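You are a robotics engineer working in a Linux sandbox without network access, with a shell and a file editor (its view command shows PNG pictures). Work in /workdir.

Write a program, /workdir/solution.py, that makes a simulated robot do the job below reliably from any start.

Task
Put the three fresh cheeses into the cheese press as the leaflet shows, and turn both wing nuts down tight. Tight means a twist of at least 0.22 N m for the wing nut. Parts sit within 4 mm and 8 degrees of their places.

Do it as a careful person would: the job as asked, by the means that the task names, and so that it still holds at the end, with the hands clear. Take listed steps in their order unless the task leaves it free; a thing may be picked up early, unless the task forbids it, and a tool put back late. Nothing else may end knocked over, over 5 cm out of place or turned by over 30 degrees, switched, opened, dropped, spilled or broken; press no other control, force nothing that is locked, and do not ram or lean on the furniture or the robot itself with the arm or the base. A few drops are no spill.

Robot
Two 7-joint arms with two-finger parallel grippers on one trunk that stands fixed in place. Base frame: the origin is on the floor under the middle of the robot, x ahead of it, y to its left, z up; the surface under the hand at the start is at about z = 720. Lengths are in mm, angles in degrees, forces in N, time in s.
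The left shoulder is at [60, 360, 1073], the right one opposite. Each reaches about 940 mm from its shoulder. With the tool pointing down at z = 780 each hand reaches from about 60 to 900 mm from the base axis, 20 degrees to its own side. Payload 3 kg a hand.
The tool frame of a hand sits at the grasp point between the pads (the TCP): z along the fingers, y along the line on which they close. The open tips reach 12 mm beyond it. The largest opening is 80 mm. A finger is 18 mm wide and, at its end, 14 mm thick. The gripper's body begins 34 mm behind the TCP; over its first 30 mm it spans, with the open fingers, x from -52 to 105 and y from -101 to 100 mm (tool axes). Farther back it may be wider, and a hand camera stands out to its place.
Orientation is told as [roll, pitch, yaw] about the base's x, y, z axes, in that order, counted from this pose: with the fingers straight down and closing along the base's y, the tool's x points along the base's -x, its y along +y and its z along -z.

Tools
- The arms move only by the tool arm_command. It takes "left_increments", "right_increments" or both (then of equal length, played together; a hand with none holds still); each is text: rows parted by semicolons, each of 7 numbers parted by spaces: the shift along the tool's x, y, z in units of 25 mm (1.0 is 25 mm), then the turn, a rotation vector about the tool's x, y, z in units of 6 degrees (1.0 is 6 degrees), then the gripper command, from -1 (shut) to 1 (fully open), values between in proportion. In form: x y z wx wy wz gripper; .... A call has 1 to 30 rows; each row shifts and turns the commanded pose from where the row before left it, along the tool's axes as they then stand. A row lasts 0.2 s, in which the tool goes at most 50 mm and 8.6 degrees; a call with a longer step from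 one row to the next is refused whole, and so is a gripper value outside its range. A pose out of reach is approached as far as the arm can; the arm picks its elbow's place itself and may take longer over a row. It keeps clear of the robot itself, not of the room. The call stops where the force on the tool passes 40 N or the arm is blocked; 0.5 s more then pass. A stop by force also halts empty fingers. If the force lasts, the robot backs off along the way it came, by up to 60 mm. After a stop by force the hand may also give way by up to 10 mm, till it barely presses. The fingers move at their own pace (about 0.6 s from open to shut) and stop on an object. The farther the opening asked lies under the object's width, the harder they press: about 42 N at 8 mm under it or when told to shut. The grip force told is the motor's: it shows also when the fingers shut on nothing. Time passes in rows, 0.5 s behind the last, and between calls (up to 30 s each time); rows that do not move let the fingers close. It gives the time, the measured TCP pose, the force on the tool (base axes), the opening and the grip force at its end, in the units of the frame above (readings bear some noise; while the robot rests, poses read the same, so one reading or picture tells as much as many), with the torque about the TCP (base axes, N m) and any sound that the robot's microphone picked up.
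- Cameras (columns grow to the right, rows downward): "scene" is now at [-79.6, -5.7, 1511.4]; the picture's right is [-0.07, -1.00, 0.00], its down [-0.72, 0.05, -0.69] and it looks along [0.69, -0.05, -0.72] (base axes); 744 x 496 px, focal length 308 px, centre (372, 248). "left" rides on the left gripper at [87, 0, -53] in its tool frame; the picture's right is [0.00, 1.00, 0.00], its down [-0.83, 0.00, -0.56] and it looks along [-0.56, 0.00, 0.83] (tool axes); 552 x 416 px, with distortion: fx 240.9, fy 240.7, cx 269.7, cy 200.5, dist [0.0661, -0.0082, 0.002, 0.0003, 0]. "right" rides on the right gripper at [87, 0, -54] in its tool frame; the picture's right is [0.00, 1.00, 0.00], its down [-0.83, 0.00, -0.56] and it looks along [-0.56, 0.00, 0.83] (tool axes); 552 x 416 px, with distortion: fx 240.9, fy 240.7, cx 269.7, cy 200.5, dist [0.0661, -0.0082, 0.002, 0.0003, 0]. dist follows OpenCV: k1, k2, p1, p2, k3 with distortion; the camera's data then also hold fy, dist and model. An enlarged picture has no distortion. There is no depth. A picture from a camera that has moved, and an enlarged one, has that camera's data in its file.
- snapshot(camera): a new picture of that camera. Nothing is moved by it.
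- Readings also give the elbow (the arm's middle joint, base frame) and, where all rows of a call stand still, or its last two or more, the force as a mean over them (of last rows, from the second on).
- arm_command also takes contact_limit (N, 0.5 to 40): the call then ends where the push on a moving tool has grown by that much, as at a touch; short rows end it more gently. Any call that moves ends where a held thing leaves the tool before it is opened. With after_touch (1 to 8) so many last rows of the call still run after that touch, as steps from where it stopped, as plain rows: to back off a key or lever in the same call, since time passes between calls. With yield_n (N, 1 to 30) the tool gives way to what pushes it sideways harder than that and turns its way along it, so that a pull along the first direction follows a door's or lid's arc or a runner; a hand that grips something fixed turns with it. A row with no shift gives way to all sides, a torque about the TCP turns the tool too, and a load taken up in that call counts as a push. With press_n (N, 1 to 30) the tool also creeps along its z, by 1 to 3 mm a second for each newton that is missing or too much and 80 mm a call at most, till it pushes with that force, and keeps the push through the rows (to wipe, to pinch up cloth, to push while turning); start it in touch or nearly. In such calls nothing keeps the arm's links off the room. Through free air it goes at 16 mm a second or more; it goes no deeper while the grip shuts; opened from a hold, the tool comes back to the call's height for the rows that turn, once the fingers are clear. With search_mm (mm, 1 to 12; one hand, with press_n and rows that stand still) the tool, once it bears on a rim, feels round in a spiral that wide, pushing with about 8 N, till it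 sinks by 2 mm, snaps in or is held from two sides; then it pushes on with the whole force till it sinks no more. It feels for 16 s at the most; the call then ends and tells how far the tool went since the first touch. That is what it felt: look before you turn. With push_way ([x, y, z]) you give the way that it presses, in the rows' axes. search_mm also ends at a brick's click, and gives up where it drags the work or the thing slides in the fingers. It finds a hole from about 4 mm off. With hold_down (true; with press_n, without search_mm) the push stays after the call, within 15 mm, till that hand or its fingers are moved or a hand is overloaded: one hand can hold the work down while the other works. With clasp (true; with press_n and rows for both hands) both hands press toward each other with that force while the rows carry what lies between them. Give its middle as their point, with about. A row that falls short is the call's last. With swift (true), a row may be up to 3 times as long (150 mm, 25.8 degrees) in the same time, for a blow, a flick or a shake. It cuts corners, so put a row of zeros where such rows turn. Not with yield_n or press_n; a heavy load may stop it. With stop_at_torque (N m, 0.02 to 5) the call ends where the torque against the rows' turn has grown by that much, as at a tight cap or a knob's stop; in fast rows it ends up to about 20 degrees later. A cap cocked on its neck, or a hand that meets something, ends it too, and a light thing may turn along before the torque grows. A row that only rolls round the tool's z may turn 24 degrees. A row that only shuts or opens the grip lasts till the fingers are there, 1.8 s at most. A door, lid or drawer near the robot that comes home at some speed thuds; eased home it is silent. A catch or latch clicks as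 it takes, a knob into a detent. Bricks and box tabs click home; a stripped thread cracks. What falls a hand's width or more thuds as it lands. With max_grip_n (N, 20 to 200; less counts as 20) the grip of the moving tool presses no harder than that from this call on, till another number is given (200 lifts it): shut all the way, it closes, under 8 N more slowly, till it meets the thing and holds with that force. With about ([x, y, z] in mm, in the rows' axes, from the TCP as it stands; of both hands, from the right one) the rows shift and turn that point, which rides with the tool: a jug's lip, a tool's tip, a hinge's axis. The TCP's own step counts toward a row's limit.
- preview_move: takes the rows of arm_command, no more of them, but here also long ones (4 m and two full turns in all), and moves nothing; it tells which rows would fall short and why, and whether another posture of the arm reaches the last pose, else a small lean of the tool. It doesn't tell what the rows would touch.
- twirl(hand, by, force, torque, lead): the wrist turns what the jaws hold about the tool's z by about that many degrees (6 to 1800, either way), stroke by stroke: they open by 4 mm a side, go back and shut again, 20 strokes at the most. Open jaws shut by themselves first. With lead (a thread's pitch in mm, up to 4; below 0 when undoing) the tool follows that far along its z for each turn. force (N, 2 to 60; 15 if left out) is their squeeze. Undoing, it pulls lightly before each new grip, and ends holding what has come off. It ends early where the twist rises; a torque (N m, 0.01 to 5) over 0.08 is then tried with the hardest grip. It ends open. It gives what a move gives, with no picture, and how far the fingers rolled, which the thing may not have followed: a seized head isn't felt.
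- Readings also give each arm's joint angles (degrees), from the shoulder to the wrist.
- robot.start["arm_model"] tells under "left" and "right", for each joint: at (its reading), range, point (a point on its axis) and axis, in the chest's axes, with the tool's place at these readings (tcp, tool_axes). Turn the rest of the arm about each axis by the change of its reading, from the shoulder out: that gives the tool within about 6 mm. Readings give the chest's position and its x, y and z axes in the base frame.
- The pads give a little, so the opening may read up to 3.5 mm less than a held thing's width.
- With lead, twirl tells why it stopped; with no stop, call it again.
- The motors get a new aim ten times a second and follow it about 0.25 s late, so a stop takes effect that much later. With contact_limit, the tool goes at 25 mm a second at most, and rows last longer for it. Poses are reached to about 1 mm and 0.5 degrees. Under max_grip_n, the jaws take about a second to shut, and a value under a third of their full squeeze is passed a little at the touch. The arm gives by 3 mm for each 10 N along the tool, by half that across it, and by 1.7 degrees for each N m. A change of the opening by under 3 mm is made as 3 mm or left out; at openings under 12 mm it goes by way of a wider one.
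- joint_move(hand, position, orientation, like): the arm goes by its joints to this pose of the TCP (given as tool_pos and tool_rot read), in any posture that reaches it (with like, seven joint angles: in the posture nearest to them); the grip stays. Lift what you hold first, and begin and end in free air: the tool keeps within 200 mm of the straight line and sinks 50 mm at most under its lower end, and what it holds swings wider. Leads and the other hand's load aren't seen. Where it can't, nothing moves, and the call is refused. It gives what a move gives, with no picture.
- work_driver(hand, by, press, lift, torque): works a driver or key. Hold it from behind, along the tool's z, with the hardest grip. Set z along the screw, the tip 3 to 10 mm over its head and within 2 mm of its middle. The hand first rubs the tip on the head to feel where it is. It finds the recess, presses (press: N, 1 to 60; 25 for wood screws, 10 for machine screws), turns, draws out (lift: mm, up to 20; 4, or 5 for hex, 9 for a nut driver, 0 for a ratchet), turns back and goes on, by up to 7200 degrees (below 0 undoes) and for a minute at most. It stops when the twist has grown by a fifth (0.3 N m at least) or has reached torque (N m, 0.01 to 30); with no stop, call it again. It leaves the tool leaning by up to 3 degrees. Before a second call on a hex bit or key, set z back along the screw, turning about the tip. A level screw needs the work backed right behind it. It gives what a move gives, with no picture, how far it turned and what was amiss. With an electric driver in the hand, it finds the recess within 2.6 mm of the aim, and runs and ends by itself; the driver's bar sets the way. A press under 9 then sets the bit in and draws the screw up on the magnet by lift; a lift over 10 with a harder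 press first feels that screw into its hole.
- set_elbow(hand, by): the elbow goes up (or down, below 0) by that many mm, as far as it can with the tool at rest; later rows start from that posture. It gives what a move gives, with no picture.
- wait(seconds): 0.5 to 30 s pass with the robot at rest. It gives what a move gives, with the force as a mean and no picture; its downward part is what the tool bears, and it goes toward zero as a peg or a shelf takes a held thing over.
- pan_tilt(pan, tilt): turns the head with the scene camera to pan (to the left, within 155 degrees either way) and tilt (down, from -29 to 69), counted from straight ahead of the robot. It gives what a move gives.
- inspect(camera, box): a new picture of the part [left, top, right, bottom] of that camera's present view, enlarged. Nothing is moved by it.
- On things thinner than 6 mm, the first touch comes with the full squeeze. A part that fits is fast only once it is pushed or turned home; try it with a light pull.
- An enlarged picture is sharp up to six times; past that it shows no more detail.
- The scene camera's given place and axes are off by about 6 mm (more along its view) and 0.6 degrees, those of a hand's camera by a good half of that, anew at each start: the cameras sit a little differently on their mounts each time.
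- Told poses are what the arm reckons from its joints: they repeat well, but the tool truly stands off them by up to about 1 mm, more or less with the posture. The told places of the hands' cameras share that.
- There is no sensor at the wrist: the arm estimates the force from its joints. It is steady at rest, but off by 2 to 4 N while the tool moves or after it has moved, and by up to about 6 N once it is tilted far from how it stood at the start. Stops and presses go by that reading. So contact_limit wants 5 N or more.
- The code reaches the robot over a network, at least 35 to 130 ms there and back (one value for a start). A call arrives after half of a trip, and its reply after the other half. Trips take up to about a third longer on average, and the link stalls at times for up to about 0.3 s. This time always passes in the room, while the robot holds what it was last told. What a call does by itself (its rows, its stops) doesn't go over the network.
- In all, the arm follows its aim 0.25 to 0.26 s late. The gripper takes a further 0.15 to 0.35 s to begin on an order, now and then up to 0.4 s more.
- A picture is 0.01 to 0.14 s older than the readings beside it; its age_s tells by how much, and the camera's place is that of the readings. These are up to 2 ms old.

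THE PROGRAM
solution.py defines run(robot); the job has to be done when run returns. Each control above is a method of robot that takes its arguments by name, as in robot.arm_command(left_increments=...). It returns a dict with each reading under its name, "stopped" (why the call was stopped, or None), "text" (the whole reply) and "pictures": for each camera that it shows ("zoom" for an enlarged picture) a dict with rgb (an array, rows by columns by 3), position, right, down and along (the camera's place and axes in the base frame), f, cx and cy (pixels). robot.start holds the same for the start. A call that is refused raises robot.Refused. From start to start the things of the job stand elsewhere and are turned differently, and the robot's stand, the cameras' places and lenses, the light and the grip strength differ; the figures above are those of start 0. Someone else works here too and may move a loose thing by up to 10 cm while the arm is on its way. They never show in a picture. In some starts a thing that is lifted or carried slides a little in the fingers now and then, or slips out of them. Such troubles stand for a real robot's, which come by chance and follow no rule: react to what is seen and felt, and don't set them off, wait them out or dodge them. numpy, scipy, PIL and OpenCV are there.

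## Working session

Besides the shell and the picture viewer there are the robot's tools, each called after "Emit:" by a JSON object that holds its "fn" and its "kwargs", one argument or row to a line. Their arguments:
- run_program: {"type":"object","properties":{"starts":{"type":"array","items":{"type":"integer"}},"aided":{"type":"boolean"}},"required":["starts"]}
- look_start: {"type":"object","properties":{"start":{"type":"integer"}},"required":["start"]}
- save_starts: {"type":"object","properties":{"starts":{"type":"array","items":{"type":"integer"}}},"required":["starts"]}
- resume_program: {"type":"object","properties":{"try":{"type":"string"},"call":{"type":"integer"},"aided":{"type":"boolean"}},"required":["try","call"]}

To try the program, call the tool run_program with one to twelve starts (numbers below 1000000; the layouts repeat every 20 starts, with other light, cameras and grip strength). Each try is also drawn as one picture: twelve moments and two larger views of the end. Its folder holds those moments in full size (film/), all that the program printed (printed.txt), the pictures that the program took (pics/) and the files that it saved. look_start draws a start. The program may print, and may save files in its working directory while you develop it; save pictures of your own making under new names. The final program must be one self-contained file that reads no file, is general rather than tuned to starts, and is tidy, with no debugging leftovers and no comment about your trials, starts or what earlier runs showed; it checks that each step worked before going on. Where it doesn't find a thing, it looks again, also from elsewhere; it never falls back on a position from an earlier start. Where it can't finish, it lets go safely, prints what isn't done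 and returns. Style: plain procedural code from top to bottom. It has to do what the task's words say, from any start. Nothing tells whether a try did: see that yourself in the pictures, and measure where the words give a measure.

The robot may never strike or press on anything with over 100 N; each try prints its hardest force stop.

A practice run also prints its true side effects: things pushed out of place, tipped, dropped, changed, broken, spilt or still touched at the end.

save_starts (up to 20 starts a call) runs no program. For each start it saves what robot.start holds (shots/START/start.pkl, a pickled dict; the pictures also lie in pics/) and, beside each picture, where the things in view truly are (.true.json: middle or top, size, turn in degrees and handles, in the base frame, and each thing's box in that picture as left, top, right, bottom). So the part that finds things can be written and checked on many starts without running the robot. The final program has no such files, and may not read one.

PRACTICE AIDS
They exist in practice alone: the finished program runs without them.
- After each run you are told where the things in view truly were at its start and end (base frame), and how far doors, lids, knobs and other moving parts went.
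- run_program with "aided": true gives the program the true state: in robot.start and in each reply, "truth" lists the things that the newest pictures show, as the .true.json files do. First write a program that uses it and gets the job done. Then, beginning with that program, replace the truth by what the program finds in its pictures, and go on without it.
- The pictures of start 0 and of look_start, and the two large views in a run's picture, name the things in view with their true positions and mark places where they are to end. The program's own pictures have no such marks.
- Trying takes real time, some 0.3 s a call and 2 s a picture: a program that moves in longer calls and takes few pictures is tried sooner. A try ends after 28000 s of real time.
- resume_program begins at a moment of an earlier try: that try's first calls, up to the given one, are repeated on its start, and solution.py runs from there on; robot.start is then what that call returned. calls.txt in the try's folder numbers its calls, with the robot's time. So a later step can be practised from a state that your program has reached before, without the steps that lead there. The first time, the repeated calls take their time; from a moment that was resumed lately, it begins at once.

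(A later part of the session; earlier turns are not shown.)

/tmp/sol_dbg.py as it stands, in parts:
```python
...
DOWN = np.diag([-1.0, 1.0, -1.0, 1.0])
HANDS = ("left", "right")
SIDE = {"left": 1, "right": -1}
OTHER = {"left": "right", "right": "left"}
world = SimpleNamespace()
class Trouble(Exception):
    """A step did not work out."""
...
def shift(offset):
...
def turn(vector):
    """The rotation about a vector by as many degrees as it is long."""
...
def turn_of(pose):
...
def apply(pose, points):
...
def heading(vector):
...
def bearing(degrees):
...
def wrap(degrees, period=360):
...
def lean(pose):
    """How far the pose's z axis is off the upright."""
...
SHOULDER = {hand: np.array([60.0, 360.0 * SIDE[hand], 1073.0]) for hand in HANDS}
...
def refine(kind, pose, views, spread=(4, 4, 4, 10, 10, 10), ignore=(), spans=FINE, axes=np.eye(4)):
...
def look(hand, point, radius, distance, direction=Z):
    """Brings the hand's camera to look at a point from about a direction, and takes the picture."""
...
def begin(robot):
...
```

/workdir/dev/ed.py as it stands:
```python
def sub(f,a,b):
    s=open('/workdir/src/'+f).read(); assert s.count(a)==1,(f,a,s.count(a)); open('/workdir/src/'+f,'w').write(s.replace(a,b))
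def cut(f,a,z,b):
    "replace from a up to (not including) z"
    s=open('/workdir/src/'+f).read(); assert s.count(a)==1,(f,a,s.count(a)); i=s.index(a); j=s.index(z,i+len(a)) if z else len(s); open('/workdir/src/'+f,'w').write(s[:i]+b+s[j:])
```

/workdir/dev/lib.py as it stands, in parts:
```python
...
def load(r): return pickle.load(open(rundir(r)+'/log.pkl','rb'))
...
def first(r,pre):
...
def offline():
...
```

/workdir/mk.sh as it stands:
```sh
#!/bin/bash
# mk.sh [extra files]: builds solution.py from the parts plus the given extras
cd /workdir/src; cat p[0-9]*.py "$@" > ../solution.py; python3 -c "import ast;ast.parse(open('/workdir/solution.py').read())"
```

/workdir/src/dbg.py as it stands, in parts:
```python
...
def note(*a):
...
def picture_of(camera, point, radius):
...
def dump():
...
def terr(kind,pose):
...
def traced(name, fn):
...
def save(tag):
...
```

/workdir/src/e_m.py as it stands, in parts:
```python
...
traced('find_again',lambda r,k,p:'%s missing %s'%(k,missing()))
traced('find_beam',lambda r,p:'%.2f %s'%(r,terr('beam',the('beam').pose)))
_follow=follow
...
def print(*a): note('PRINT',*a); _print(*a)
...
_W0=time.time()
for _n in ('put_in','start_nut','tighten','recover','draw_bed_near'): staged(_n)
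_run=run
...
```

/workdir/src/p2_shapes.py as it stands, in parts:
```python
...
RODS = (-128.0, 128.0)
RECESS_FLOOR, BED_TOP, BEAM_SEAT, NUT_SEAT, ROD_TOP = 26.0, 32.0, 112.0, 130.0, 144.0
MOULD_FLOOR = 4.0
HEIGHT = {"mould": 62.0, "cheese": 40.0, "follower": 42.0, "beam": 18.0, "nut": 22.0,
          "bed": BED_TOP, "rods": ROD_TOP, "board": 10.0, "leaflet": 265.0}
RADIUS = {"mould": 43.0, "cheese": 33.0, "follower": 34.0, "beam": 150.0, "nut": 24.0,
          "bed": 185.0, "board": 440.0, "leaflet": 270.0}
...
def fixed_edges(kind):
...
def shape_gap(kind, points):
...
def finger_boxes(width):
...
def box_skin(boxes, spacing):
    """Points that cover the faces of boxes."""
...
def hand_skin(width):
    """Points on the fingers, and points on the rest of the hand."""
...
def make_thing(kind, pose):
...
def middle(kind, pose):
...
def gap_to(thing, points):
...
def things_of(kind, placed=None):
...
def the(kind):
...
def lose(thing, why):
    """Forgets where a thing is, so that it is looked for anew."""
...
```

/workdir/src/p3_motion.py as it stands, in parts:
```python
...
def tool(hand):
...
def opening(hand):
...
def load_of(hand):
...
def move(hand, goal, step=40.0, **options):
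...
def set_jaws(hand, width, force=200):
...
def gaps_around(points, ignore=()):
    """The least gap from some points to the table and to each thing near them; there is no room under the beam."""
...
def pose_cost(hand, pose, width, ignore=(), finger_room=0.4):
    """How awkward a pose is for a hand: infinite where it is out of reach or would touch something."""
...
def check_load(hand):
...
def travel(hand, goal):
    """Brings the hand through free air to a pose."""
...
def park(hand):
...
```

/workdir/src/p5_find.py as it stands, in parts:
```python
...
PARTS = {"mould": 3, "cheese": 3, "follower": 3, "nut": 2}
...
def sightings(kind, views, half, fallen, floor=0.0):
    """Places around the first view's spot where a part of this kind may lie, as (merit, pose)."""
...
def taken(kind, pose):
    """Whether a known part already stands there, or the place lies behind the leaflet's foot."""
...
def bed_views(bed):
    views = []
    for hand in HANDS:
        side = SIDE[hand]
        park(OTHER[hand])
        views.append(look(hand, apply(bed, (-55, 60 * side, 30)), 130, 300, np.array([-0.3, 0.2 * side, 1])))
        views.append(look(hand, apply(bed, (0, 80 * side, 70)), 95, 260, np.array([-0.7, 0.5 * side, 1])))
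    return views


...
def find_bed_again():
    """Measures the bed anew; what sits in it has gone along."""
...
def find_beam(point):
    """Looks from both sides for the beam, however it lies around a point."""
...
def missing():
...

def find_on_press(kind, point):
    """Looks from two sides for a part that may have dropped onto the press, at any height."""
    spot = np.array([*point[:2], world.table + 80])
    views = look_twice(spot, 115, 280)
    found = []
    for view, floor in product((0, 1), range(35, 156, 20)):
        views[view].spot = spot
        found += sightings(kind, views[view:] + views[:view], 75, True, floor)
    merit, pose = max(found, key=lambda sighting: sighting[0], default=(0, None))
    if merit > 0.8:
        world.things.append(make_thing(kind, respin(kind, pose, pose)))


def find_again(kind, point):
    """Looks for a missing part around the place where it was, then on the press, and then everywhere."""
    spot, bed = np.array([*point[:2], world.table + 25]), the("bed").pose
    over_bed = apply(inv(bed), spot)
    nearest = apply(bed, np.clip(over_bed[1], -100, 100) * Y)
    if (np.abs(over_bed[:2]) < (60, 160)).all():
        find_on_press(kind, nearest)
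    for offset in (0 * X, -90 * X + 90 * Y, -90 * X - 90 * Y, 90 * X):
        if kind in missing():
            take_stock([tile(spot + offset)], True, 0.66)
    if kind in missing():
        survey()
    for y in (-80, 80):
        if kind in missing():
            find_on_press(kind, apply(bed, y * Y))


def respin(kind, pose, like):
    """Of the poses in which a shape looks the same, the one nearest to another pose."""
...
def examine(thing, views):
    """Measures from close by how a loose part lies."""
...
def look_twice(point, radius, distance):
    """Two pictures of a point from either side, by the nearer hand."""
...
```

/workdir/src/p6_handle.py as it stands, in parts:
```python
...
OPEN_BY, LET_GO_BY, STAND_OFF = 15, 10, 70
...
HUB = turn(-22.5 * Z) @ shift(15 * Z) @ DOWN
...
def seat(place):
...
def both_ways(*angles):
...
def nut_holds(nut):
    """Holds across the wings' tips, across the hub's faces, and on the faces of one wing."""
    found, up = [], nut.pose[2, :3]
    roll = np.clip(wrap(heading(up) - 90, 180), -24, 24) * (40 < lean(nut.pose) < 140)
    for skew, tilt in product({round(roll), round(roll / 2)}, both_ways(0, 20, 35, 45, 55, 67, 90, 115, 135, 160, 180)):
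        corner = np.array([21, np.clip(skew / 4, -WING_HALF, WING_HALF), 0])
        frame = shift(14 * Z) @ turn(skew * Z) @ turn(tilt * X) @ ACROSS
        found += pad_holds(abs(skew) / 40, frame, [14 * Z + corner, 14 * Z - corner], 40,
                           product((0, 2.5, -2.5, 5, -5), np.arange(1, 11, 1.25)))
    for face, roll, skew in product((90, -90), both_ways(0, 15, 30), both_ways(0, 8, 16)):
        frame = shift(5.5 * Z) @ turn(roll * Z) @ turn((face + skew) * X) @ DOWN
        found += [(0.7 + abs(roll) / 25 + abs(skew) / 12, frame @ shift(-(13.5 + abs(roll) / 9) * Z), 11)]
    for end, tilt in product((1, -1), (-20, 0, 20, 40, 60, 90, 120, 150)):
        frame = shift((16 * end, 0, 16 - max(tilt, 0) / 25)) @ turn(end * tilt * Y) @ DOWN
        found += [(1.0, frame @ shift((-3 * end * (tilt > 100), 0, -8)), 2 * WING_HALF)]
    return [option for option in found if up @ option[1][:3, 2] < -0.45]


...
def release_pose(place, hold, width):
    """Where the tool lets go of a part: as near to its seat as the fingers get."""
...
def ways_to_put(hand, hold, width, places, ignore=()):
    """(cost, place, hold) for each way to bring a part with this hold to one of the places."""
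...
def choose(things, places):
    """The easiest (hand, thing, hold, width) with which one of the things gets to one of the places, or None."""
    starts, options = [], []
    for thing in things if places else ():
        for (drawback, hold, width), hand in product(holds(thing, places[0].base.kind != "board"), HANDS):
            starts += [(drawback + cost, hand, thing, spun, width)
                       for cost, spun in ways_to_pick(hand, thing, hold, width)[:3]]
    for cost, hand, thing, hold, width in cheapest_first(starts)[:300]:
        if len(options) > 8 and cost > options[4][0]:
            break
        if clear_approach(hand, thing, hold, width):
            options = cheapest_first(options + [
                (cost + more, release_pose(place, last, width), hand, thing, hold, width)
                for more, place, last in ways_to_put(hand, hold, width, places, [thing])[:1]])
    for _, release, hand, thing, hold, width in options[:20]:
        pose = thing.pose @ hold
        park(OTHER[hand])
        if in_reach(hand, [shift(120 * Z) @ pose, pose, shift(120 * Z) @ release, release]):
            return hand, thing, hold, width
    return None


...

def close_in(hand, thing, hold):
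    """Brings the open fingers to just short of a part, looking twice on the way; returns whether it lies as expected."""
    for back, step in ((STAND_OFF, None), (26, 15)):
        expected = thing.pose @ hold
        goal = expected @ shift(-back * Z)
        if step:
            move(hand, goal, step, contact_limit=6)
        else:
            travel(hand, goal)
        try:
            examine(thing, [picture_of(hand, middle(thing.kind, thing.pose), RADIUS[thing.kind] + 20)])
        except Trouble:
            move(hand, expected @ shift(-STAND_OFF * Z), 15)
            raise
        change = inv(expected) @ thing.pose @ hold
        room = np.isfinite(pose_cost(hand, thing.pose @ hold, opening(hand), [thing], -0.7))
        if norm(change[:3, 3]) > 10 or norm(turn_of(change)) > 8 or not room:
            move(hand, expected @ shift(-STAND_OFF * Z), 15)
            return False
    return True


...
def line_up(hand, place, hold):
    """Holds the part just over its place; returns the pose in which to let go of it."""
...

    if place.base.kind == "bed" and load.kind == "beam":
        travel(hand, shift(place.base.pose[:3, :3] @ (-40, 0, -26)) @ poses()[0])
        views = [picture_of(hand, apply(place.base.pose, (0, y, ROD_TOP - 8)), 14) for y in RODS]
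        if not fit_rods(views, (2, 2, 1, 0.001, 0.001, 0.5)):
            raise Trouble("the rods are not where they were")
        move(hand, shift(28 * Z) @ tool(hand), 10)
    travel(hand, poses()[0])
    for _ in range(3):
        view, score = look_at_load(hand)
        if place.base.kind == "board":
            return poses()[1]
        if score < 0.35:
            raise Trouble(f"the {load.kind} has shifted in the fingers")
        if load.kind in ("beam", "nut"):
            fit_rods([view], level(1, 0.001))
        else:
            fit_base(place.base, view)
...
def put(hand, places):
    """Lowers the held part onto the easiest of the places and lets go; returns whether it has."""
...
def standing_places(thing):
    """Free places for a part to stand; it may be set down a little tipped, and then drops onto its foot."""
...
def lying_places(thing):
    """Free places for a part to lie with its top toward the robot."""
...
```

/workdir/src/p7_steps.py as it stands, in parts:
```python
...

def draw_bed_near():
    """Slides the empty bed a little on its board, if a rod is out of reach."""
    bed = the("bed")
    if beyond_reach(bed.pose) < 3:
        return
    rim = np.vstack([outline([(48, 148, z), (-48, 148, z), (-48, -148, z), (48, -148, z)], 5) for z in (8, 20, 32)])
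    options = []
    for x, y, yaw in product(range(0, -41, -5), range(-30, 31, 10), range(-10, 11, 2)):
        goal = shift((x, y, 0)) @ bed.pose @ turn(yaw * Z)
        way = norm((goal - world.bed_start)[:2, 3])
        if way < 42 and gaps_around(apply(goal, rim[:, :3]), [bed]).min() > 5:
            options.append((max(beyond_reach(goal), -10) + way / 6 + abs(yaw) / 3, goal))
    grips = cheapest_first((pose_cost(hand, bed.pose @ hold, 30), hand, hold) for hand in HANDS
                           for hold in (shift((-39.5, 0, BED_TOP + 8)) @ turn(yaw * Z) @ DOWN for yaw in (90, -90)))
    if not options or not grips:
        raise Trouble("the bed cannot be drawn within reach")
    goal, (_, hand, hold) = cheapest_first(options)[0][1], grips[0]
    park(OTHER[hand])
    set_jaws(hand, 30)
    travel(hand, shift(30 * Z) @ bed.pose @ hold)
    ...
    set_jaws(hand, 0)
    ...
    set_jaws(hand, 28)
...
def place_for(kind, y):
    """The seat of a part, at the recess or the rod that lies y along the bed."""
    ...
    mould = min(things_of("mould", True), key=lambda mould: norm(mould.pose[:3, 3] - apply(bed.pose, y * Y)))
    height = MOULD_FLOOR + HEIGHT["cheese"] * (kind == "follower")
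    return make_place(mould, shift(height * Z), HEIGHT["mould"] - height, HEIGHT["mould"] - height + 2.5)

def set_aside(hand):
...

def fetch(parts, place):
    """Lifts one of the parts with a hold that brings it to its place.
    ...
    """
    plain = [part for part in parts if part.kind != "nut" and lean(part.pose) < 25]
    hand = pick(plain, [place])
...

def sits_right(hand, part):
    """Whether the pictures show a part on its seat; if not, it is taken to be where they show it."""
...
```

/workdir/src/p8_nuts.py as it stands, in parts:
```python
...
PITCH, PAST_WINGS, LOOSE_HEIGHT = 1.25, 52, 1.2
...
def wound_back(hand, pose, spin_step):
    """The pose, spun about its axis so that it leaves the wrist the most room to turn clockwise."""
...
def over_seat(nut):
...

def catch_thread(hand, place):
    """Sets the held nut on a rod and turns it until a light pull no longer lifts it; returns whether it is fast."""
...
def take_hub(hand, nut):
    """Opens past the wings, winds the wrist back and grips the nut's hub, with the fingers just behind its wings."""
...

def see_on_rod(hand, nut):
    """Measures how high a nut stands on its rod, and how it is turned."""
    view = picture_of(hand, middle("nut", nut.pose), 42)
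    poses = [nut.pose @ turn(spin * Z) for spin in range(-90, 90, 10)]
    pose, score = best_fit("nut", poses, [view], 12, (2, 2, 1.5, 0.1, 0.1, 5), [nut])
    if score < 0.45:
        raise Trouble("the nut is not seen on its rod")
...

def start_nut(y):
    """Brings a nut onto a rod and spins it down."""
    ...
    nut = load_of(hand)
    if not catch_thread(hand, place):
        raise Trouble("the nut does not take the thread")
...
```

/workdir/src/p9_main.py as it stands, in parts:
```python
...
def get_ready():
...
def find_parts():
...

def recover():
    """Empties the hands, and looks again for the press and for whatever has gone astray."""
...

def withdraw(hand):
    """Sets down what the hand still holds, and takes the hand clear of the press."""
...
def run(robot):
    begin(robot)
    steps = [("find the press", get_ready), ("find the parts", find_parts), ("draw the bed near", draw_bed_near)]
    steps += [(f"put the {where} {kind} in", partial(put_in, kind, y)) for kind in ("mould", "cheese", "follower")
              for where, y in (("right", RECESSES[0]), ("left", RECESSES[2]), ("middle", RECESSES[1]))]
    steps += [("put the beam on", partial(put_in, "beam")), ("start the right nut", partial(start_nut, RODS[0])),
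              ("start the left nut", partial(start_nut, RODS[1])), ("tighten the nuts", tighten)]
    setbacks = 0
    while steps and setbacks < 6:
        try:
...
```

```bash
cd /workdir/dev && python3 - <<'E'
from ed import *
cut('p6_handle.py','def close_in(hand, thing, hold):','    pose = thing.pose @ hold\n    settle','''def still_fits(hand, thing, hold):
    """Looks at a part from where the hand stands; returns whether the hold is still good for it."""
    expected = thing.pose @ hold
    examine(thing, [picture_of(hand, middle(thing.kind, thing.pose), RADIUS[thing.kind] + 20)])
    change = inv(expected) @ thing.pose @ hold
    return (norm(change[:3, 3]) < 10 and norm(turn_of(change)) < 8
            and np.isfinite(pose_cost(hand, thing.pose @ hold, opening(hand), [thing], -0.7)))


def pick(things, places):
    """Lifts the thing that is easiest to bring to one of the places; returns the hand, or None if none is."""
    for _ in range(4):
        choice = choose(things, places)
        if choice is None:
            return None
        hand, thing, hold, width = choice
        set_jaws(hand, width + OPEN_BY)
        travel(hand, thing.pose @ hold @ shift(-STAND_OFF * Z))
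        if still_fits(hand, thing, hold):
            move(hand, thing.pose @ hold @ shift(-26 * Z), 15)
            if still_fits(hand, thing, hold):
                break
            move(hand, tool(hand) @ shift((26 - STAND_OFF) * Z), 15)
    else:
        raise Trouble(f"the {thing.kind} is seen differently at each look")
''')
cut('p5_find.py','def find_on_press(kind, point):','def find_again(','''def find_on_press(kind, point):
    """Looks from two sides for a part that may have dropped into a seat, or onto the press at any height."""
    spot = np.array([*point[:2], world.table + 80])
    views, found = look_twice(spot, 115, 280), []
    for y in RECESSES if kind in SEAT else ():
        pose = the("bed").pose @ shift((0, y, SEAT[kind]))
        if not taken(kind, pose):
            pose, score = refine(kind, pose, views, (2, 2, 2, 4, 4, 4))
            found.append((0.35 + score, pose))
    for pair, floor in product((views, views[::-1]), range(35, 156, 20)):
        pair[0].spot = spot
        found += sightings(kind, pair, 75, True, floor)
    merit, pose = max(found, key=lambda sighting: sighting[0], default=(0, None))
    if merit > 0.8:
        world.things.append(make_thing(kind, respin(kind, pose, pose)))
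    return merit


''')
sub('p2_shapes.py','''RECESS_FLOOR, BED_TOP, BEAM_SEAT, NUT_SEAT, ROD_TOP = 26.0, 32.0, 112.0, 130.0, 144.0
MOULD_FLOOR = 4.0
''','''RECESS_FLOOR, BED_TOP, BEAM_SEAT, NUT_SEAT, ROD_TOP = 26.0, 32.0, 112.0, 130.0, 144.0
MOULD_FLOOR = 4.0
SEAT = {"mould": RECESS_FLOOR, "cheese": 30.0, "follower": 70.0}
''')
sub('p7_steps.py','''    height = MOULD_FLOOR + HEIGHT["cheese"] * (kind == "follower")
''','''    height = SEAT[kind] - SEAT["mould"]
''')
sub('p7_steps.py','''def draw_bed_near():''','''def clear_beam_away():
    """Lays the beam in front of the board, while there is still room for the hand between it and the press."""
    beam = the("beam")
    if gap_to(the("bed"), beam.pose[:3, 3]) < 105:
        hand = pick([beam], standing_places(beam))
        if hand:
            set_aside(hand)


def draw_bed_near():''')
cut('p7_steps.py','def sits_right(hand, part):',None,'''def on_seat(pose, seated):
    return norm((pose - seated)[:3, 3]) < 3.5 and lean(pose) < 6


def sits_right(hand, part):
    """Whether the pictures show a part on its seat; if not, it is taken to be where they show it."""
    kind, seated, centre = part.kind, part.pose, middle(part.kind, part.pose)
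    views = [picture_of(hand, centre, RADIUS[kind] + 20)]
    for side in (40, -40, None):
        raised = [shift(up * Z) @ seated for up in ((0,) if len(views) == 1 else range(0, 61, 6))]
        pose, score = max((refine(kind, start, views, (2, 2, 2, 4, 4, 4), [part]) for start in raised),
                          key=lambda fit: fit[1])
        if score > 0.4 and on_seat(pose, seated):
            return True
        if side:
            way = Z + 0.5 * bearing(heading(SHOULDER[hand] - centre) + side)
            views.append(look(hand, centre, RADIUS[kind] + 30, 130 + RADIUS[kind], way))
    if score < 0.4:
        lose(part, f"the {kind} is not seen on its seat")
    part.pose = pose
    return False


def put_in(kind, y=0):
    """Brings a mould, a cheese, a follower or the beam to its seat; one that lies on the press is taken first."""
    place = place_for(kind, y)
    for part, recess in product(things_of(kind, False), RECESSES):
        part.placed |= on_seat(part.pose, seat(place_for(kind, recess)))
    if any(norm((part.pose - seat(place))[:3, 3]) < 10 for part in things_of(kind, True)):
        return
    strays = [part for part in things_of(kind, False) if over_bed(part.pose[:3, 3])]
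    hand = fetch(strays or things_of(kind, False), place)
    part = load_of(hand)
    if not put(hand, [place]):
        raise Trouble(f"the {kind} does not go down to its seat")
    part.placed = sits_right(hand, part)
    if not part.placed:
        raise Trouble(f"the {kind} does not sit right")
''')
cut('p5_find.py','def find_again(kind, point):','    for offset in (0 * X','''def over_bed(point, margin=0):
    return (np.abs(apply(inv(the("bed").pose), point)[:2]) < (48 + margin, 148 + margin)).all()


def find_again(kind, point):
    """Looks for a missing part around the place where it was, and then everywhere."""
    spot, bed = np.array([*point[:2], world.table + 25]), the("bed").pose
    if over_bed(spot, 15):
        find_on_press(kind, apply(bed, np.clip(apply(inv(bed), spot)[1], -100, 100) * Y))
''')
# nuts
cut('p8_nuts.py','def catch_thread(hand, place):','        for _ in range(3):\n            if over_seat(nut) > 9','''def on_rod(nut, place):
    return norm((nut.pose - seat(place))[:2, 3]) < 4 and -4 < over_seat(nut) < place.entry + 1


def catch_thread(hand, place):
    """Sets the held nut on a rod and turns it until a light pull no longer lifts it; returns whether it is fast."""
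    nut = load_of(hand)
    for _ in range(3):
        if not on_rod(nut, place):
            pose = wound_back(hand, seat(place) @ inv(nut.grasp), 10)
            move(hand, line_up(hand, place, inv(seat(place)) @ pose), 1.5, contact_limit=5)
''')
cut('p8_nuts.py','def see_on_rod(hand, nut):','    view = picture_of','''def see_on_rod(hand, nut):
    """Brings the open hand over a nut on its rod, and measures how high the nut stands and how it is turned."""
    park(OTHER[hand])
    set_jaws(hand, PAST_WINGS)
    travel(hand, shift(40 * Z) @ wound_back(hand, nut.pose @ HUB, 180))
''')
sub('p8_nuts.py','''        park(OTHER[hand])
        set_jaws(hand, PAST_WINGS)
        travel(hand, shift(40 * Z) @ wound_back(hand, nut.pose @ HUB, 180))
        see_on_rod(hand, nut)
''','''        see_on_rod(hand, nut)
''')
cut('p8_nuts.py','def start_nut(y):','    if not catch_thread','''def start_nut(hand, y):
    """Brings a nut onto a rod, unless one has dropped onto it, and spins it down."""
    place = place_for("nut", y)
    nut = next((nut for nut in things_of("nut", False) if on_rod(nut, place) and lean(nut.pose) < 20), None)
    if nut:
        nut.pose = respin("mould", seat(place) @ shift(over_seat(nut) * Z), nut.pose)
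        see_on_rod(hand, nut)
        take_hub(hand, nut)
        nut.hand, nut.grasp = hand, inv(tool(hand)) @ nut.pose
    else:
        hand = fetch(things_of("nut", False), place)
        nut = load_of(hand)
''')
E
grep -n "respin\|spin = heading" /workdir/src/p*.py
```

```text
/workdir/src/p5_find.py:174:    world.things.append(make_thing("beam", respin("beam", pose, pose)))
/workdir/src/p5_find.py:195:                world.things.append(make_thing(kind, respin(kind, pose, pose)))
/workdir/src/p5_find.py:230:        world.things.append(make_thing(kind, respin(kind, pose, pose)))
/workdir/src/p5_find.py:253:def respin(kind, pose, like):
/workdir/src/p5_find.py:257:    spin = heading((inv(pose) @ like)[:3, 0])
/workdir/src/p5_find.py:273:    thing.pose = respin(kind, pose, thing.pose)
/workdir/src/p6_handle.py:315:            load.pose = respin(load.kind, seat(way[0]), load.pose)
/workdir/src/p8_nuts.py:112:        nut.pose = respin("mould", seat(place) @ shift(over_seat(nut) * Z), nut.pose)
/workdir/src/p8_nuts.py:122:    spin = heading((inv(seat(place)) @ nut.pose)[:3, 0])
```

```bash
cd /workdir/dev && python3 - <<'E'
from ed import *
sub('p8_nuts.py','''        nut.pose = respin("mould", seat(place) @ shift(over_seat(nut) * Z), nut.pose)
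''','''        centre_on_rod(nut, place)
''')
sub('p8_nuts.py','''    spin = heading((inv(seat(place)) @ nut.pose)[:3, 0])
    nut.pose, nut.hand, nut.placed = seat(place) @ shift(over_seat(nut) * Z) @ turn(spin * Z), None, True
''','''    centre_on_rod(nut, place)
    nut.hand, nut.placed = None, True
''')
sub('p8_nuts.py','''def catch_thread(hand, place):''','''def centre_on_rod(nut, place):
    spin = heading((inv(seat(place)) @ nut.pose)[:3, 0])
    nut.pose = seat(place) @ shift(over_seat(nut) * Z) @ turn(spin * Z)


def catch_thread(hand, place):''')
sub('p8_nuts.py','''    place = place_for("nut", y)
    nut = next(''','''    place = place_for("nut", y)
    if any(on_rod(nut, place) for nut in things_of("nut", True)):
        return
    nut = next(''')
sub('p7_steps.py','''    strays = [part for part in things_of(kind, False) if over_bed(part.pose[:3, 3])]
    hand = fetch(strays or things_of(kind, False), place)
''','''    hand = fetch(kind, place)
''')
sub('p7_steps.py','''to its seat; one that lies on the press is taken first."""''','''to its seat, unless one has dropped into it."""''')
sub('p8_nuts.py','fetch(things_of("nut", False), place)','fetch("nut", place)')
cut('p7_steps.py','def fetch(parts, place):','    plain = [','''def fetch(kind, place):
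    """Lifts a loose part with a hold that brings it to its place; one that has dropped on the press comes first.

    A part that lies awkwardly is first stood on a free spot, or at least laid there, and gripped anew.
    """
    parts = [part for part in things_of(kind, False) if over_bed(part.pose[:3, 3])] or things_of(kind, False)
''')
cut('p9_main.py','def recover():','def withdraw(','''def recover(setbacks):
    """Empties the hands and looks for whatever has gone astray; after several setbacks, also for the press."""
    for hand in HANDS:
        if load_of(hand):
            check_load(hand)
            set_aside(hand)
    for hand in HANDS:
        park(hand)
        set_jaws(hand, 80)
    if things_of("leaflet"):
        if setbacks % 3 == 0:
            find_bed_again()
        if not things_of("beam"):
            find_beam(world.lost_at)
        for kind in missing():
            find_again(kind, world.lost_at)
        if missing():
            raise Trouble(f"a {missing()[0]} is not in sight")


''')
sub('p9_main.py','''("find the parts", find_parts), ("draw the bed near", draw_bed_near)]''','''("find the parts", find_parts),
             ("clear the beam away", clear_beam_away), ("draw the bed near", draw_bed_near)]''')
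sub('p9_main.py','''    steps += [("put the beam on", partial(put_in, "beam")), ("start the right nut", partial(start_nut, RODS[0])),
              ("start the left nut", partial(start_nut, RODS[1])), ("tighten the nuts", tighten)]
''','''    steps += [("put the beam on", partial(put_in, "beam"))]
    steps += [(f"start the {hand} nut", partial(start_nut, hand)) for hand in ("right", "left")]
    steps += [("tighten the nuts", tighten)]
''')
sub('p9_main.py','setbacks < 6','setbacks < 10')
sub('p9_main.py','                recover()','                recover(setbacks)')
sub('p8_nuts.py','def start_nut(hand, y):','def start_nut(hand):')
sub('p8_nuts.py','''    """Brings a nut onto a rod, unless one has dropped onto it, and spins it down."""
    place = place_for("nut", y)''','''    """Brings a nut onto the rod on a hand's side, unless one has dropped onto it, and spins it down."""
    place = place_for("nut", SIDE[hand] * RODS[1])''')
sub('e_m.py',"'recover','draw_bed_near')","'recover','draw_bed_near','clear_beam_away')")
sub('dbg.py',"traced('find_beam'","traced('find_on_press',lambda r,k,p:'%s %.2f %s'%(k,r,[terr(k,t.pose) for t in things_of(k)[-1:]]))\ntraced('find_beam'")
E
cat > /workdir/dev/u7.py <<'E'
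exec(open('/workdir/dev/lib.py').read())
from multiprocessing import Pool
import time
offline()
F=pickle.load(open('fixed.pkl','rb')); C=pickle.load(open('cands.pkl','rb'))
def flat(p,z): return shift((*p[:2,3],z))@turn(heading(p[:3,0])*Z)
def setup(r):
    world.things=[make_thing(k,flat(p,z)) for k,p,z in zip(('bed','beam','board','leaflet'),F[r],(730,742,720,720))]
    world.middle=the('board').pose; bed=the('bed').pose
    the('beam').pose=bed@shift(112*Z); the('beam').placed=True
    for k in SEAT:
        for y in RECESSES:
            t=make_thing(k,bed@shift((0,y,SEAT[k]))); t.placed=True; world.things.append(t)
    world.things+=[make_thing(c['kind'],c['q']) for c in C if c['r']==r and c['k']<PARTS[c['kind']] and c['kind']=='nut']
def rest(nut):
    pts=fixed_edges('nut')[:,:3]
    for i in range(3): nut.pose=shift(-gaps_around(apply(nut.pose,pts),things_of('nut')).min()*Z)@nut.pose
def desc(c):
    if not c: return '-'
    h,t,hold,w=c; p=t.pose@hold
    g=gaps_around(apply(p,hand_skin(round(w+OPEN_BY))[0]),[t]).min()
    own=gap_to(t,apply(p,hand_skin(round(w+OPEN_BY))[0])).min()
    return '%s w%.0f sw%2.0f g%.1f o%.1f'%(h[0],w,180-lean(p),g,own)
def plan(nut):
    o=''; place=place_for('nut',-128); t0=time.process_time()
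    for i in range(5):
        c=choose([nut],[place])
        if c: return o+' FINAL %s %.0fs'%(desc(c),time.process_time()-t0)
        c=choose([nut],standing_places(nut)) or choose([nut],lying_places(nut))
        if not c: return o+' STUCK %.0fs'%(time.process_time()-t0)
        w=(ways_to_put(c[0],c[2],c[3],standing_places(nut),[nut]) or ways_to_put(c[0],c[2],c[3],lying_places(nut),[nut]))[0]
        tip=lean(w[1].offset); o+=' | %s >%.0f'%(desc(c),tip)
        s=seat(w[1]); spin=heading((inv(s)@release_pose(w[1],w[2],c[3])@inv(c[2]))[:3,0])
        nut.pose=(s if tip>45 else flat(s,s[2,3]))@turn(spin*Z); rest(nut)
    return o+' LOOP'
def job(r):
    setup(r); out=[]
    board=the('board')
    for nut in things_of('nut'):
        rest(nut); up=nut.pose[2,:3]
        o='%s b%s tilt %3.0f roll %3.0f yawz %4.0f'%(r[-3:],apply(inv(board.pose),middle('nut',nut.pose)).round(),lean(nut.pose),wrap(heading(up)-90,180),heading(nut.pose[:3,2]))
        out.append(o+plan(nut)); world.things.remove(nut) if False else None
        world.things=[t for t in world.things if t is not nut]
    return '\n'.join(out)
if __name__=='__main__':
    with Pool(2) as p:
        for o in p.imap(job,list(F)): print(o,flush=True)
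E
cd /workdir/dev; export OMP_NUM_THREADS=1; time python3 u7.py
```

```text
Traceback (most recent call last):
  File "<stdin>", line 70, in <module>
  File "/workdir/dev/ed.py", line 2, in sub
    s=open('/workdir/src/'+f).read(); assert s.count(a)==1,(f,a,s.count(a)); open('/workdir/src/'+f,'w').write(s.replace(a,b))
                                             ^^^^^^^^^^^^^
AssertionError: ('dbg.py', "traced('find_beam'", 0)
multiprocessing.pool.RemoteTraceback: 
"""
Traceback (most recent call last):
  File "/workdir/dev/u7.py", line 42, in job
    out.append(o+plan(nut)); world.things.remove(nut) if False else None
                 ~~~~^^^^^
  File "/workdir/dev/u7.py", line 27, in plan
    c=choose([nut],[place])
  File "/workdir/src/p6_handle.py", line 124, in choose
    for more, place, last in ways_to_put(hand, hold, width, places, [thing])[:1]])
                             ~~~~~~~~~~~^^^^^^^^^^^^^^^^^^^^^^^^^^^^^^^^^^^^
  File "/workdir/src/p6_handle.py", line 95, in ways_to_put
    return cheapest_first((put_cost(hand, place, hold, width, ignore), place, hold) for place, hold in spun)
  File "/workdir/src/p6_handle.py", line 21, in cheapest_first
    return sorted((option for option in options if np.isfinite(option[0])), key=lambda option: option[0])
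  File "/workdir/src/p6_handle.py", line 21, in <genexpr>
    return sorted((option for option in options if np.isfinite(option[0])), key=lambda option: option[0])
                                        ^^^^^^^
  File "/workdir/src/p6_handle.py", line 95, in <genexpr>
    return cheapest_first((put_cost(hand, place, hold, width, ignore), place, hold) for place, hold in spun)
                           ~~~~~~~~^^^^^^^^^^^^^^^^^^^^^^^^^^^^^^^^^^
  File "/workdir/src/p6_handle.py", line 87, in put_cost
    sight = apply(pose, np.linspace(0.4, 0.9, 9)[:, None] * world.mount[hand][:3, 3])
                                                            ^^^^^^^^^^^
AttributeError: 'types.SimpleNamespace' object has no attribute 'mount'
"""

The above exception was the direct cause of the following exception:

Traceback (most recent call last):
  File "/workdir/dev/u7.py", line 47, in <module>
    for o in p.imap(job,list(F)): print(o,flush=True)
             ~~~~~~^^^^^^^^^^^^^
AttributeError: 'types.SimpleNamespace' object has no attribute 'mount'

real	0m17.602s
user	0m34.378s
sys	0m0.099s
```

```bash
cd /workdir/dev && python3 - <<'E'
from ed import *
sub('e_m.py',"traced('find_beam'","traced('find_on_press',lambda r,k,p:'%s %.2f %s'%(k,r,[terr(k,t.pose) for t in things_of(k)[-1:]]))\ntraced('find_beam'")
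E
grep -c clear_beam_away ../src/e_m.py
echo "world.mount={h:shift((87,0,-53)) for h in HANDS}" >> lib.py
export OMP_NUM_THREADS=1; time python3 u7.py
```

```text
1
007 b[ -65. -433.   15.] tilt  89 roll -11 yawz   92 | r w40 sw34 g0.9 o5.7 >24 FINAL r w17 sw180 g3.0 o7.1 17s
007 b[-124. -288.   16.] tilt  98 roll -10 yawz   91 | r w40 sw43 g0.7 o5.8 >24 FINAL r w17 sw180 g3.0 o7.1 4s
101 b[  83. -395.   19.] tilt  89 roll  -0 yawz  -12 | r w40 sw 1 g4.3 o6.2 >90 | l w40 sw23 g2.3 o6.3 >24 FINAL r w17 sw180 g3.0 o7.1 34s
101 b[ 124. -263.   12.] tilt  90 roll  -2 yawz   -7 | r w40 sw25 g6.3 o6.2 >90 | r w40 sw23 g3.3 o6.3 >24 FINAL r w17 sw180 g3.0 o7.1 32s
102 b[  94. -395.   19.] tilt  88 roll  15 yawz  148 | r w40 sw44 g1.3 o5.9 >24 FINAL r w17 sw180 g3.0 o7.1 14s
102 b[  94. -323.   19.] tilt  88 roll  -7 yawz   73 | r w40 sw21 g3.5 o5.9 >24 FINAL r w17 sw180 g3.0 o7.1 16s
103 b[ 127. -395.   10.] tilt  93 roll   1 yawz  169 | r w40 sw26 g1.7 o6.3 >24 FINAL r w17 sw180 g3.0 o7.1 5s
103 b[  97. -209.   19.] tilt  89 roll  17 yawz   35 | r w11 sw 2 g11.5 o1.8 >90 | l w40 sw35 g4.1 o6.2 >24 FINAL r w17 sw180 g3.0 o7.1 28s
104 b[  13. -273.   19.] tilt  89 roll   5 yawz  -74 | r w40 sw34 g2.1 o6.0 >24 FINAL r w17 sw180 g3.0 o7.1 14s
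104 b[-134. -413.    9.] tilt  95 roll   9 yawz    5 | r w40 sw40 g3.4 o5.9 >24 FINAL r w17 sw180 g3.0 o7.1 8s
105 b[ -18. -363.   21.] tilt  88 roll -16 yawz  -21 | r w40 sw21 g0.8 o5.8 >24 FINAL r w17 sw180 g3.0 o7.1 13s
105 b[ 122. -312.   10.] tilt 100 roll -18 yawz   99 | r w11 sw 4 g3.2 o3.0 >90 | r w40 sw23 g3.3 o6.3 >24 FINAL r w17 sw180 g3.0 o7.1 29s
106 b[  70. -443.    9.] tilt  91 roll  -3 yawz -115 | r w40 sw24 g1.1 o6.1 >24 FINAL r w17 sw180 g3.0 o7.1 3s
106 b[-120. -314.   15.] tilt  92 roll  -8 yawz   31 | r w11 sw 8 g2.9 o2.7 >90 | l w40 sw23 g3.3 o6.3 >24 FINAL r w17 sw180 g3.0 o7.1 29s
107 b[   6. -218.   18.] tilt 122 roll   0 yawz   -5 | r w40 sw 7 g1.6 o6.2 >90 | r w40 sw23 g3.3 o6.3 >24 FINAL r w17 sw180 g3.0 o7.1 38s
107 b[  -1. -429.   13.] tilt  86 roll  -9 yawz   64 | r w40 sw32 g1.3 o5.9 >24 FINAL r w17 sw180 g3.0 o7.1 7s
108 b[ -33. -357.   21.] tilt  91 roll  19 yawz   26 | r w11 sw19 g8.2 o2.7 >90 | r w40 sw23 g3.3 o6.3 >24 FINAL r w17 sw180 g3.0 o7.1 39s
108 b[ -24. -283.   21.] tilt  96 roll  -9 yawz -138 | r w40 sw29 g1.8 o5.9 >24 FINAL r w17 sw180 g3.0 o7.1 8s
109 b[ 106. -360.   19.] tilt  89 roll  17 yawz  140 | r w40 sw44 g2.2 o5.4 >24 FINAL r w17 sw180 g3.0 o7.1 8s
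109 b[  53. -412.   19.] tilt  90 roll  13 yawz   88 | r w40 sw45 g0.9 o5.7 >24 FINAL r w17 sw180 g3.0 o7.1 18s
110 b[ -78. -445.   10.] tilt  93 roll  23 yawz -138 | r w11 sw 9 g4.4 o1.8 >90 | l w40 sw23 g3.3 o6.3 >24 FINAL r w17 sw180 g3.0 o7.1 32s
110 b[  89. -196.   19.] tilt  92 roll  -8 yawz -130 | r w40 sw25 g0.7 o5.8 >24 FINAL r w17 sw180 g3.0 o7.1 3s
111 b[   0. -419.   19.] tilt  90 roll  24 yawz -128 | r w40 sw26 g2.6 o5.7 >24 FINAL r w17 sw180 g3.0 o7.1 7s
111 b[ 124. -227.   18.] tilt  90 roll  17 yawz  114 | r w11 sw19 g9.5 o4.1 >90 | r w40 sw23 g3.3 o6.3 >24 FINAL r w17 sw180 g3.0 o7.1 32s
112 b[  -2. -304.   19.] tilt 103 roll   1 yawz  125 | r w40 sw48 g3.1 o6.2 >24 FINAL r w17 sw180 g3.0 o7.1 11s
112 b[-108. -442.   10.] tilt  87 roll  14 yawz  113 | r w40 sw42 g0.6 o6.0 >24 FINAL r w17 sw180 g3.0 o7.1 5s
113 b[-134. -300.    9.] tilt  97 roll  -4 yawz   98 | r w11 sw 8 g7.4 o2.7 >90 | r w40 sw23 g3.3 o6.3 >24 FINAL r w17 sw180 g3.0 o7.1 38s
113 b[  90. -408.   20.] tilt  87 roll  -9 yawz   72 | r w11 sw 7 g11.1 o1.8 >90 | r w40 sw23 g3.3 o6.3 >24 FINAL r w17 sw180 g3.0 o7.1 35s
114 b[  75. -315.   19.] tilt  93 roll  12 yawz  -54 | r w11 sw 4 g5.6 o1.8 >90 | r w40 sw23 g2.3 o6.3 >24 FINAL r w17 sw180 g3.0 o7.1 37s
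114 b[-109. -337.   22.] tilt   6 roll -41 yawz   79 FINAL r w17 sw 6 g0.7 o7.1 0s
115 b[   3. -380.   19.] tilt  92 roll  15 yawz  144 | r w40 sw37 g1.3 o5.9 >24 FINAL r w17 sw180 g3.0 o7.1 5s
115 b[ 105. -209.   19.] tilt  91 roll -18 yawz -142 | r w11 sw 9 g7.8 o1.0 >90 | l w40 sw23 g3.3 o6.3 >24 FINAL r w17 sw180 g3.0 o7.1 27s
116 b[ 121. -312.    9.] tilt  96 roll -18 yawz  167 | r w11 sw13 g0.5 o0.5 >90 | l w40 sw23 g3.3 o6.3 >24 FINAL r w17 sw180 g3.0 o7.1 33s
116 b[ -40. -454.    9.] tilt  91 roll   6 yawz   81 | r w40 sw36 g4.2 o6.0 >24 FINAL r w17 sw180 g3.0 o7.1 22s
117 b[-126. -292.    9.] tilt  97 roll  18 yawz  110 | r w11 sw19 g5.4 o2.7 >90 | r w40 sw23 g3.3 o6.3 >24 FINAL r w17 sw180 g3.0 o7.1 35s
117 b[ -39. -343.   21.] tilt  95 roll   4 yawz -164 | r w40 sw28 g2.8 o6.1 >24 FINAL r w17 sw180 g3.0 o7.1 26s
118 b[ -29. -450.    9.] tilt  91 roll   0 yawz  105 | r w40 sw36 g4.8 o6.2 >24 FINAL r w17 sw180 g3.0 o7.1 11s
118 b[ 121. -352.   12.] tilt  93 roll  21 yawz  -87 | r w11 sw10 g5.9 o0.5 >90 | r w40 sw23 g2.3 o6.3 >24 FINAL r w17 sw180 g3.0 o7.1 31s
119 b[ -67. -216.   21.] tilt  92 roll  16 yawz  155 | r w40 sw47 g1.7 o5.6 >24 FINAL r w17 sw180 g3.0 o7.1 20s
119 b[   3. -212.   19.] tilt  95 roll  -6 yawz -163 | r w40 sw40 g1.4 o5.9 >24 FINAL r w17 sw180 g3.0 o7.1 12s
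real	6m39.265s
user	13m11.194s
sys	0m0.093s
```

```bash
cd /workdir/dev && cat > u8.py <<'E'
exec(open('/workdir/dev/lib.py').read())
for face,roll,skew in product((90,-90),(0,15,30),both_ways(0,8,16)):
    frame = shift(5.5 * Z) @ turn(roll * Z) @ turn((face + skew) * X) @ DOWN
    hold=frame @ shift(-(13.5 + abs(roll) / 9) * Z)
    o=[]
    for w in (26,22,18,14,12):
        pts=apply(hold,box_skin(finger_boxes(w),1.0)); o.append(shape_gap('nut',pts).min())
    if face>0: print(face,roll,skew,np.round(o,1))
for end,tilt in product((1,),(-20, 0, 20, 40, 60, 90, 120, 150)):
    frame = shift((16 * end, 0, 16 - max(tilt, 0) / 25)) @ turn(end * tilt * Y) @ DOWN
    hold=frame @ shift((-3 * end * (tilt > 100), 0, -8))
    print(tilt,np.round([shape_gap('nut',apply(hold,box_skin(finger_boxes(w),1.0))).min() for w in (18.6,12,6,4.6)],1))
E
python3 u8.py
cat > ../src/e_n.py <<'E'
def run(robot):
    begin(robot); get_ready(); find_parts(); save('parts')
    for i,y in enumerate(RODS):
        for k in range(5):
            try:
                if k: recover(k)
                hand=fetch('nut',place_for('nut',y)); nut=load_of(hand)
                note('GOT NUT',terr('nut',nut.pose)); set_aside(hand); nut.placed=True; break
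            except Trouble as t: print(t)
    dump(); note('real %.0f'%(time.time()-_W0))
E
cd /workdir; ./mk.sh dbg.py e_m.py e_n.py
```

```text
90 0 -16 [ 1.8  1.   0.2 -0.6 -1.2]
90 0 -8 [ 1.7  1.1  1.1  0.4 -0.6]
90 0 0 [2.7 2.7 2.5 1.5 0.5]
90 0 8 [ 3.9  3.2  2.3  0.4 -0.6]
90 0 16 [ 3.8  3.   1.3 -0.6 -1.2]
90 15 -16 [ 1.3  0.5 -0.2 -0.5 -1.4]
90 15 -8 [ 1.   0.3  0.3  0.3 -0.6]
90 15 0 [1.8 1.8 1.6 0.9 0.5]
90 15 8 [ 2.7  2.1  1.5  0.3 -0.6]
90 15 16 [ 3.   2.5  1.2 -0.5 -1.4]
90 30 -16 [ 0.4 -0.2 -1.  -1.4 -1.4]
90 30 -8 [-0.1 -0.7 -0.8 -0.8 -0.8]
90 30 0 [ 0.5  0.5  0.5  0.2 -0.2]
90 30 8 [ 1.6  0.9  0.4  0.2 -0.5]
90 30 16 [ 2.3  1.8  1.3 -0.5 -1.3]
-20 [3.3 1.3 1.  0.5]
0 [4.8 2.8 1.2 0.5]
20 [4.7 3.1 1.2 0.5]
40 [5.6 4.2 1.2 0.5]
60 [6.3 4.2 1.2 0.5]
90 [6.2 4.2 1.2 0.5]
120 [ 3.3  1.  -0.4 -0.6]
150 [ 1.6 -1.1 -2.3 -2.3]
```

```bash
cd /workdir/dev && python3 - <<'E'
from ed import *
sub('p6_handle.py','both_ways(0, 15, 30), both_ways(0, 8, 16)','both_ways(0, 10, 20), both_ways(0, 8, 16)')
sub('p6_handle.py','(-20, 0, 20, 40, 60, 90, 120, 150)','(-20, 0, 20, 40, 60, 90, 120)')
E
cd /workdir; ./mk.sh dbg.py e_m.py e_n.py
```

```text
(no output)
```

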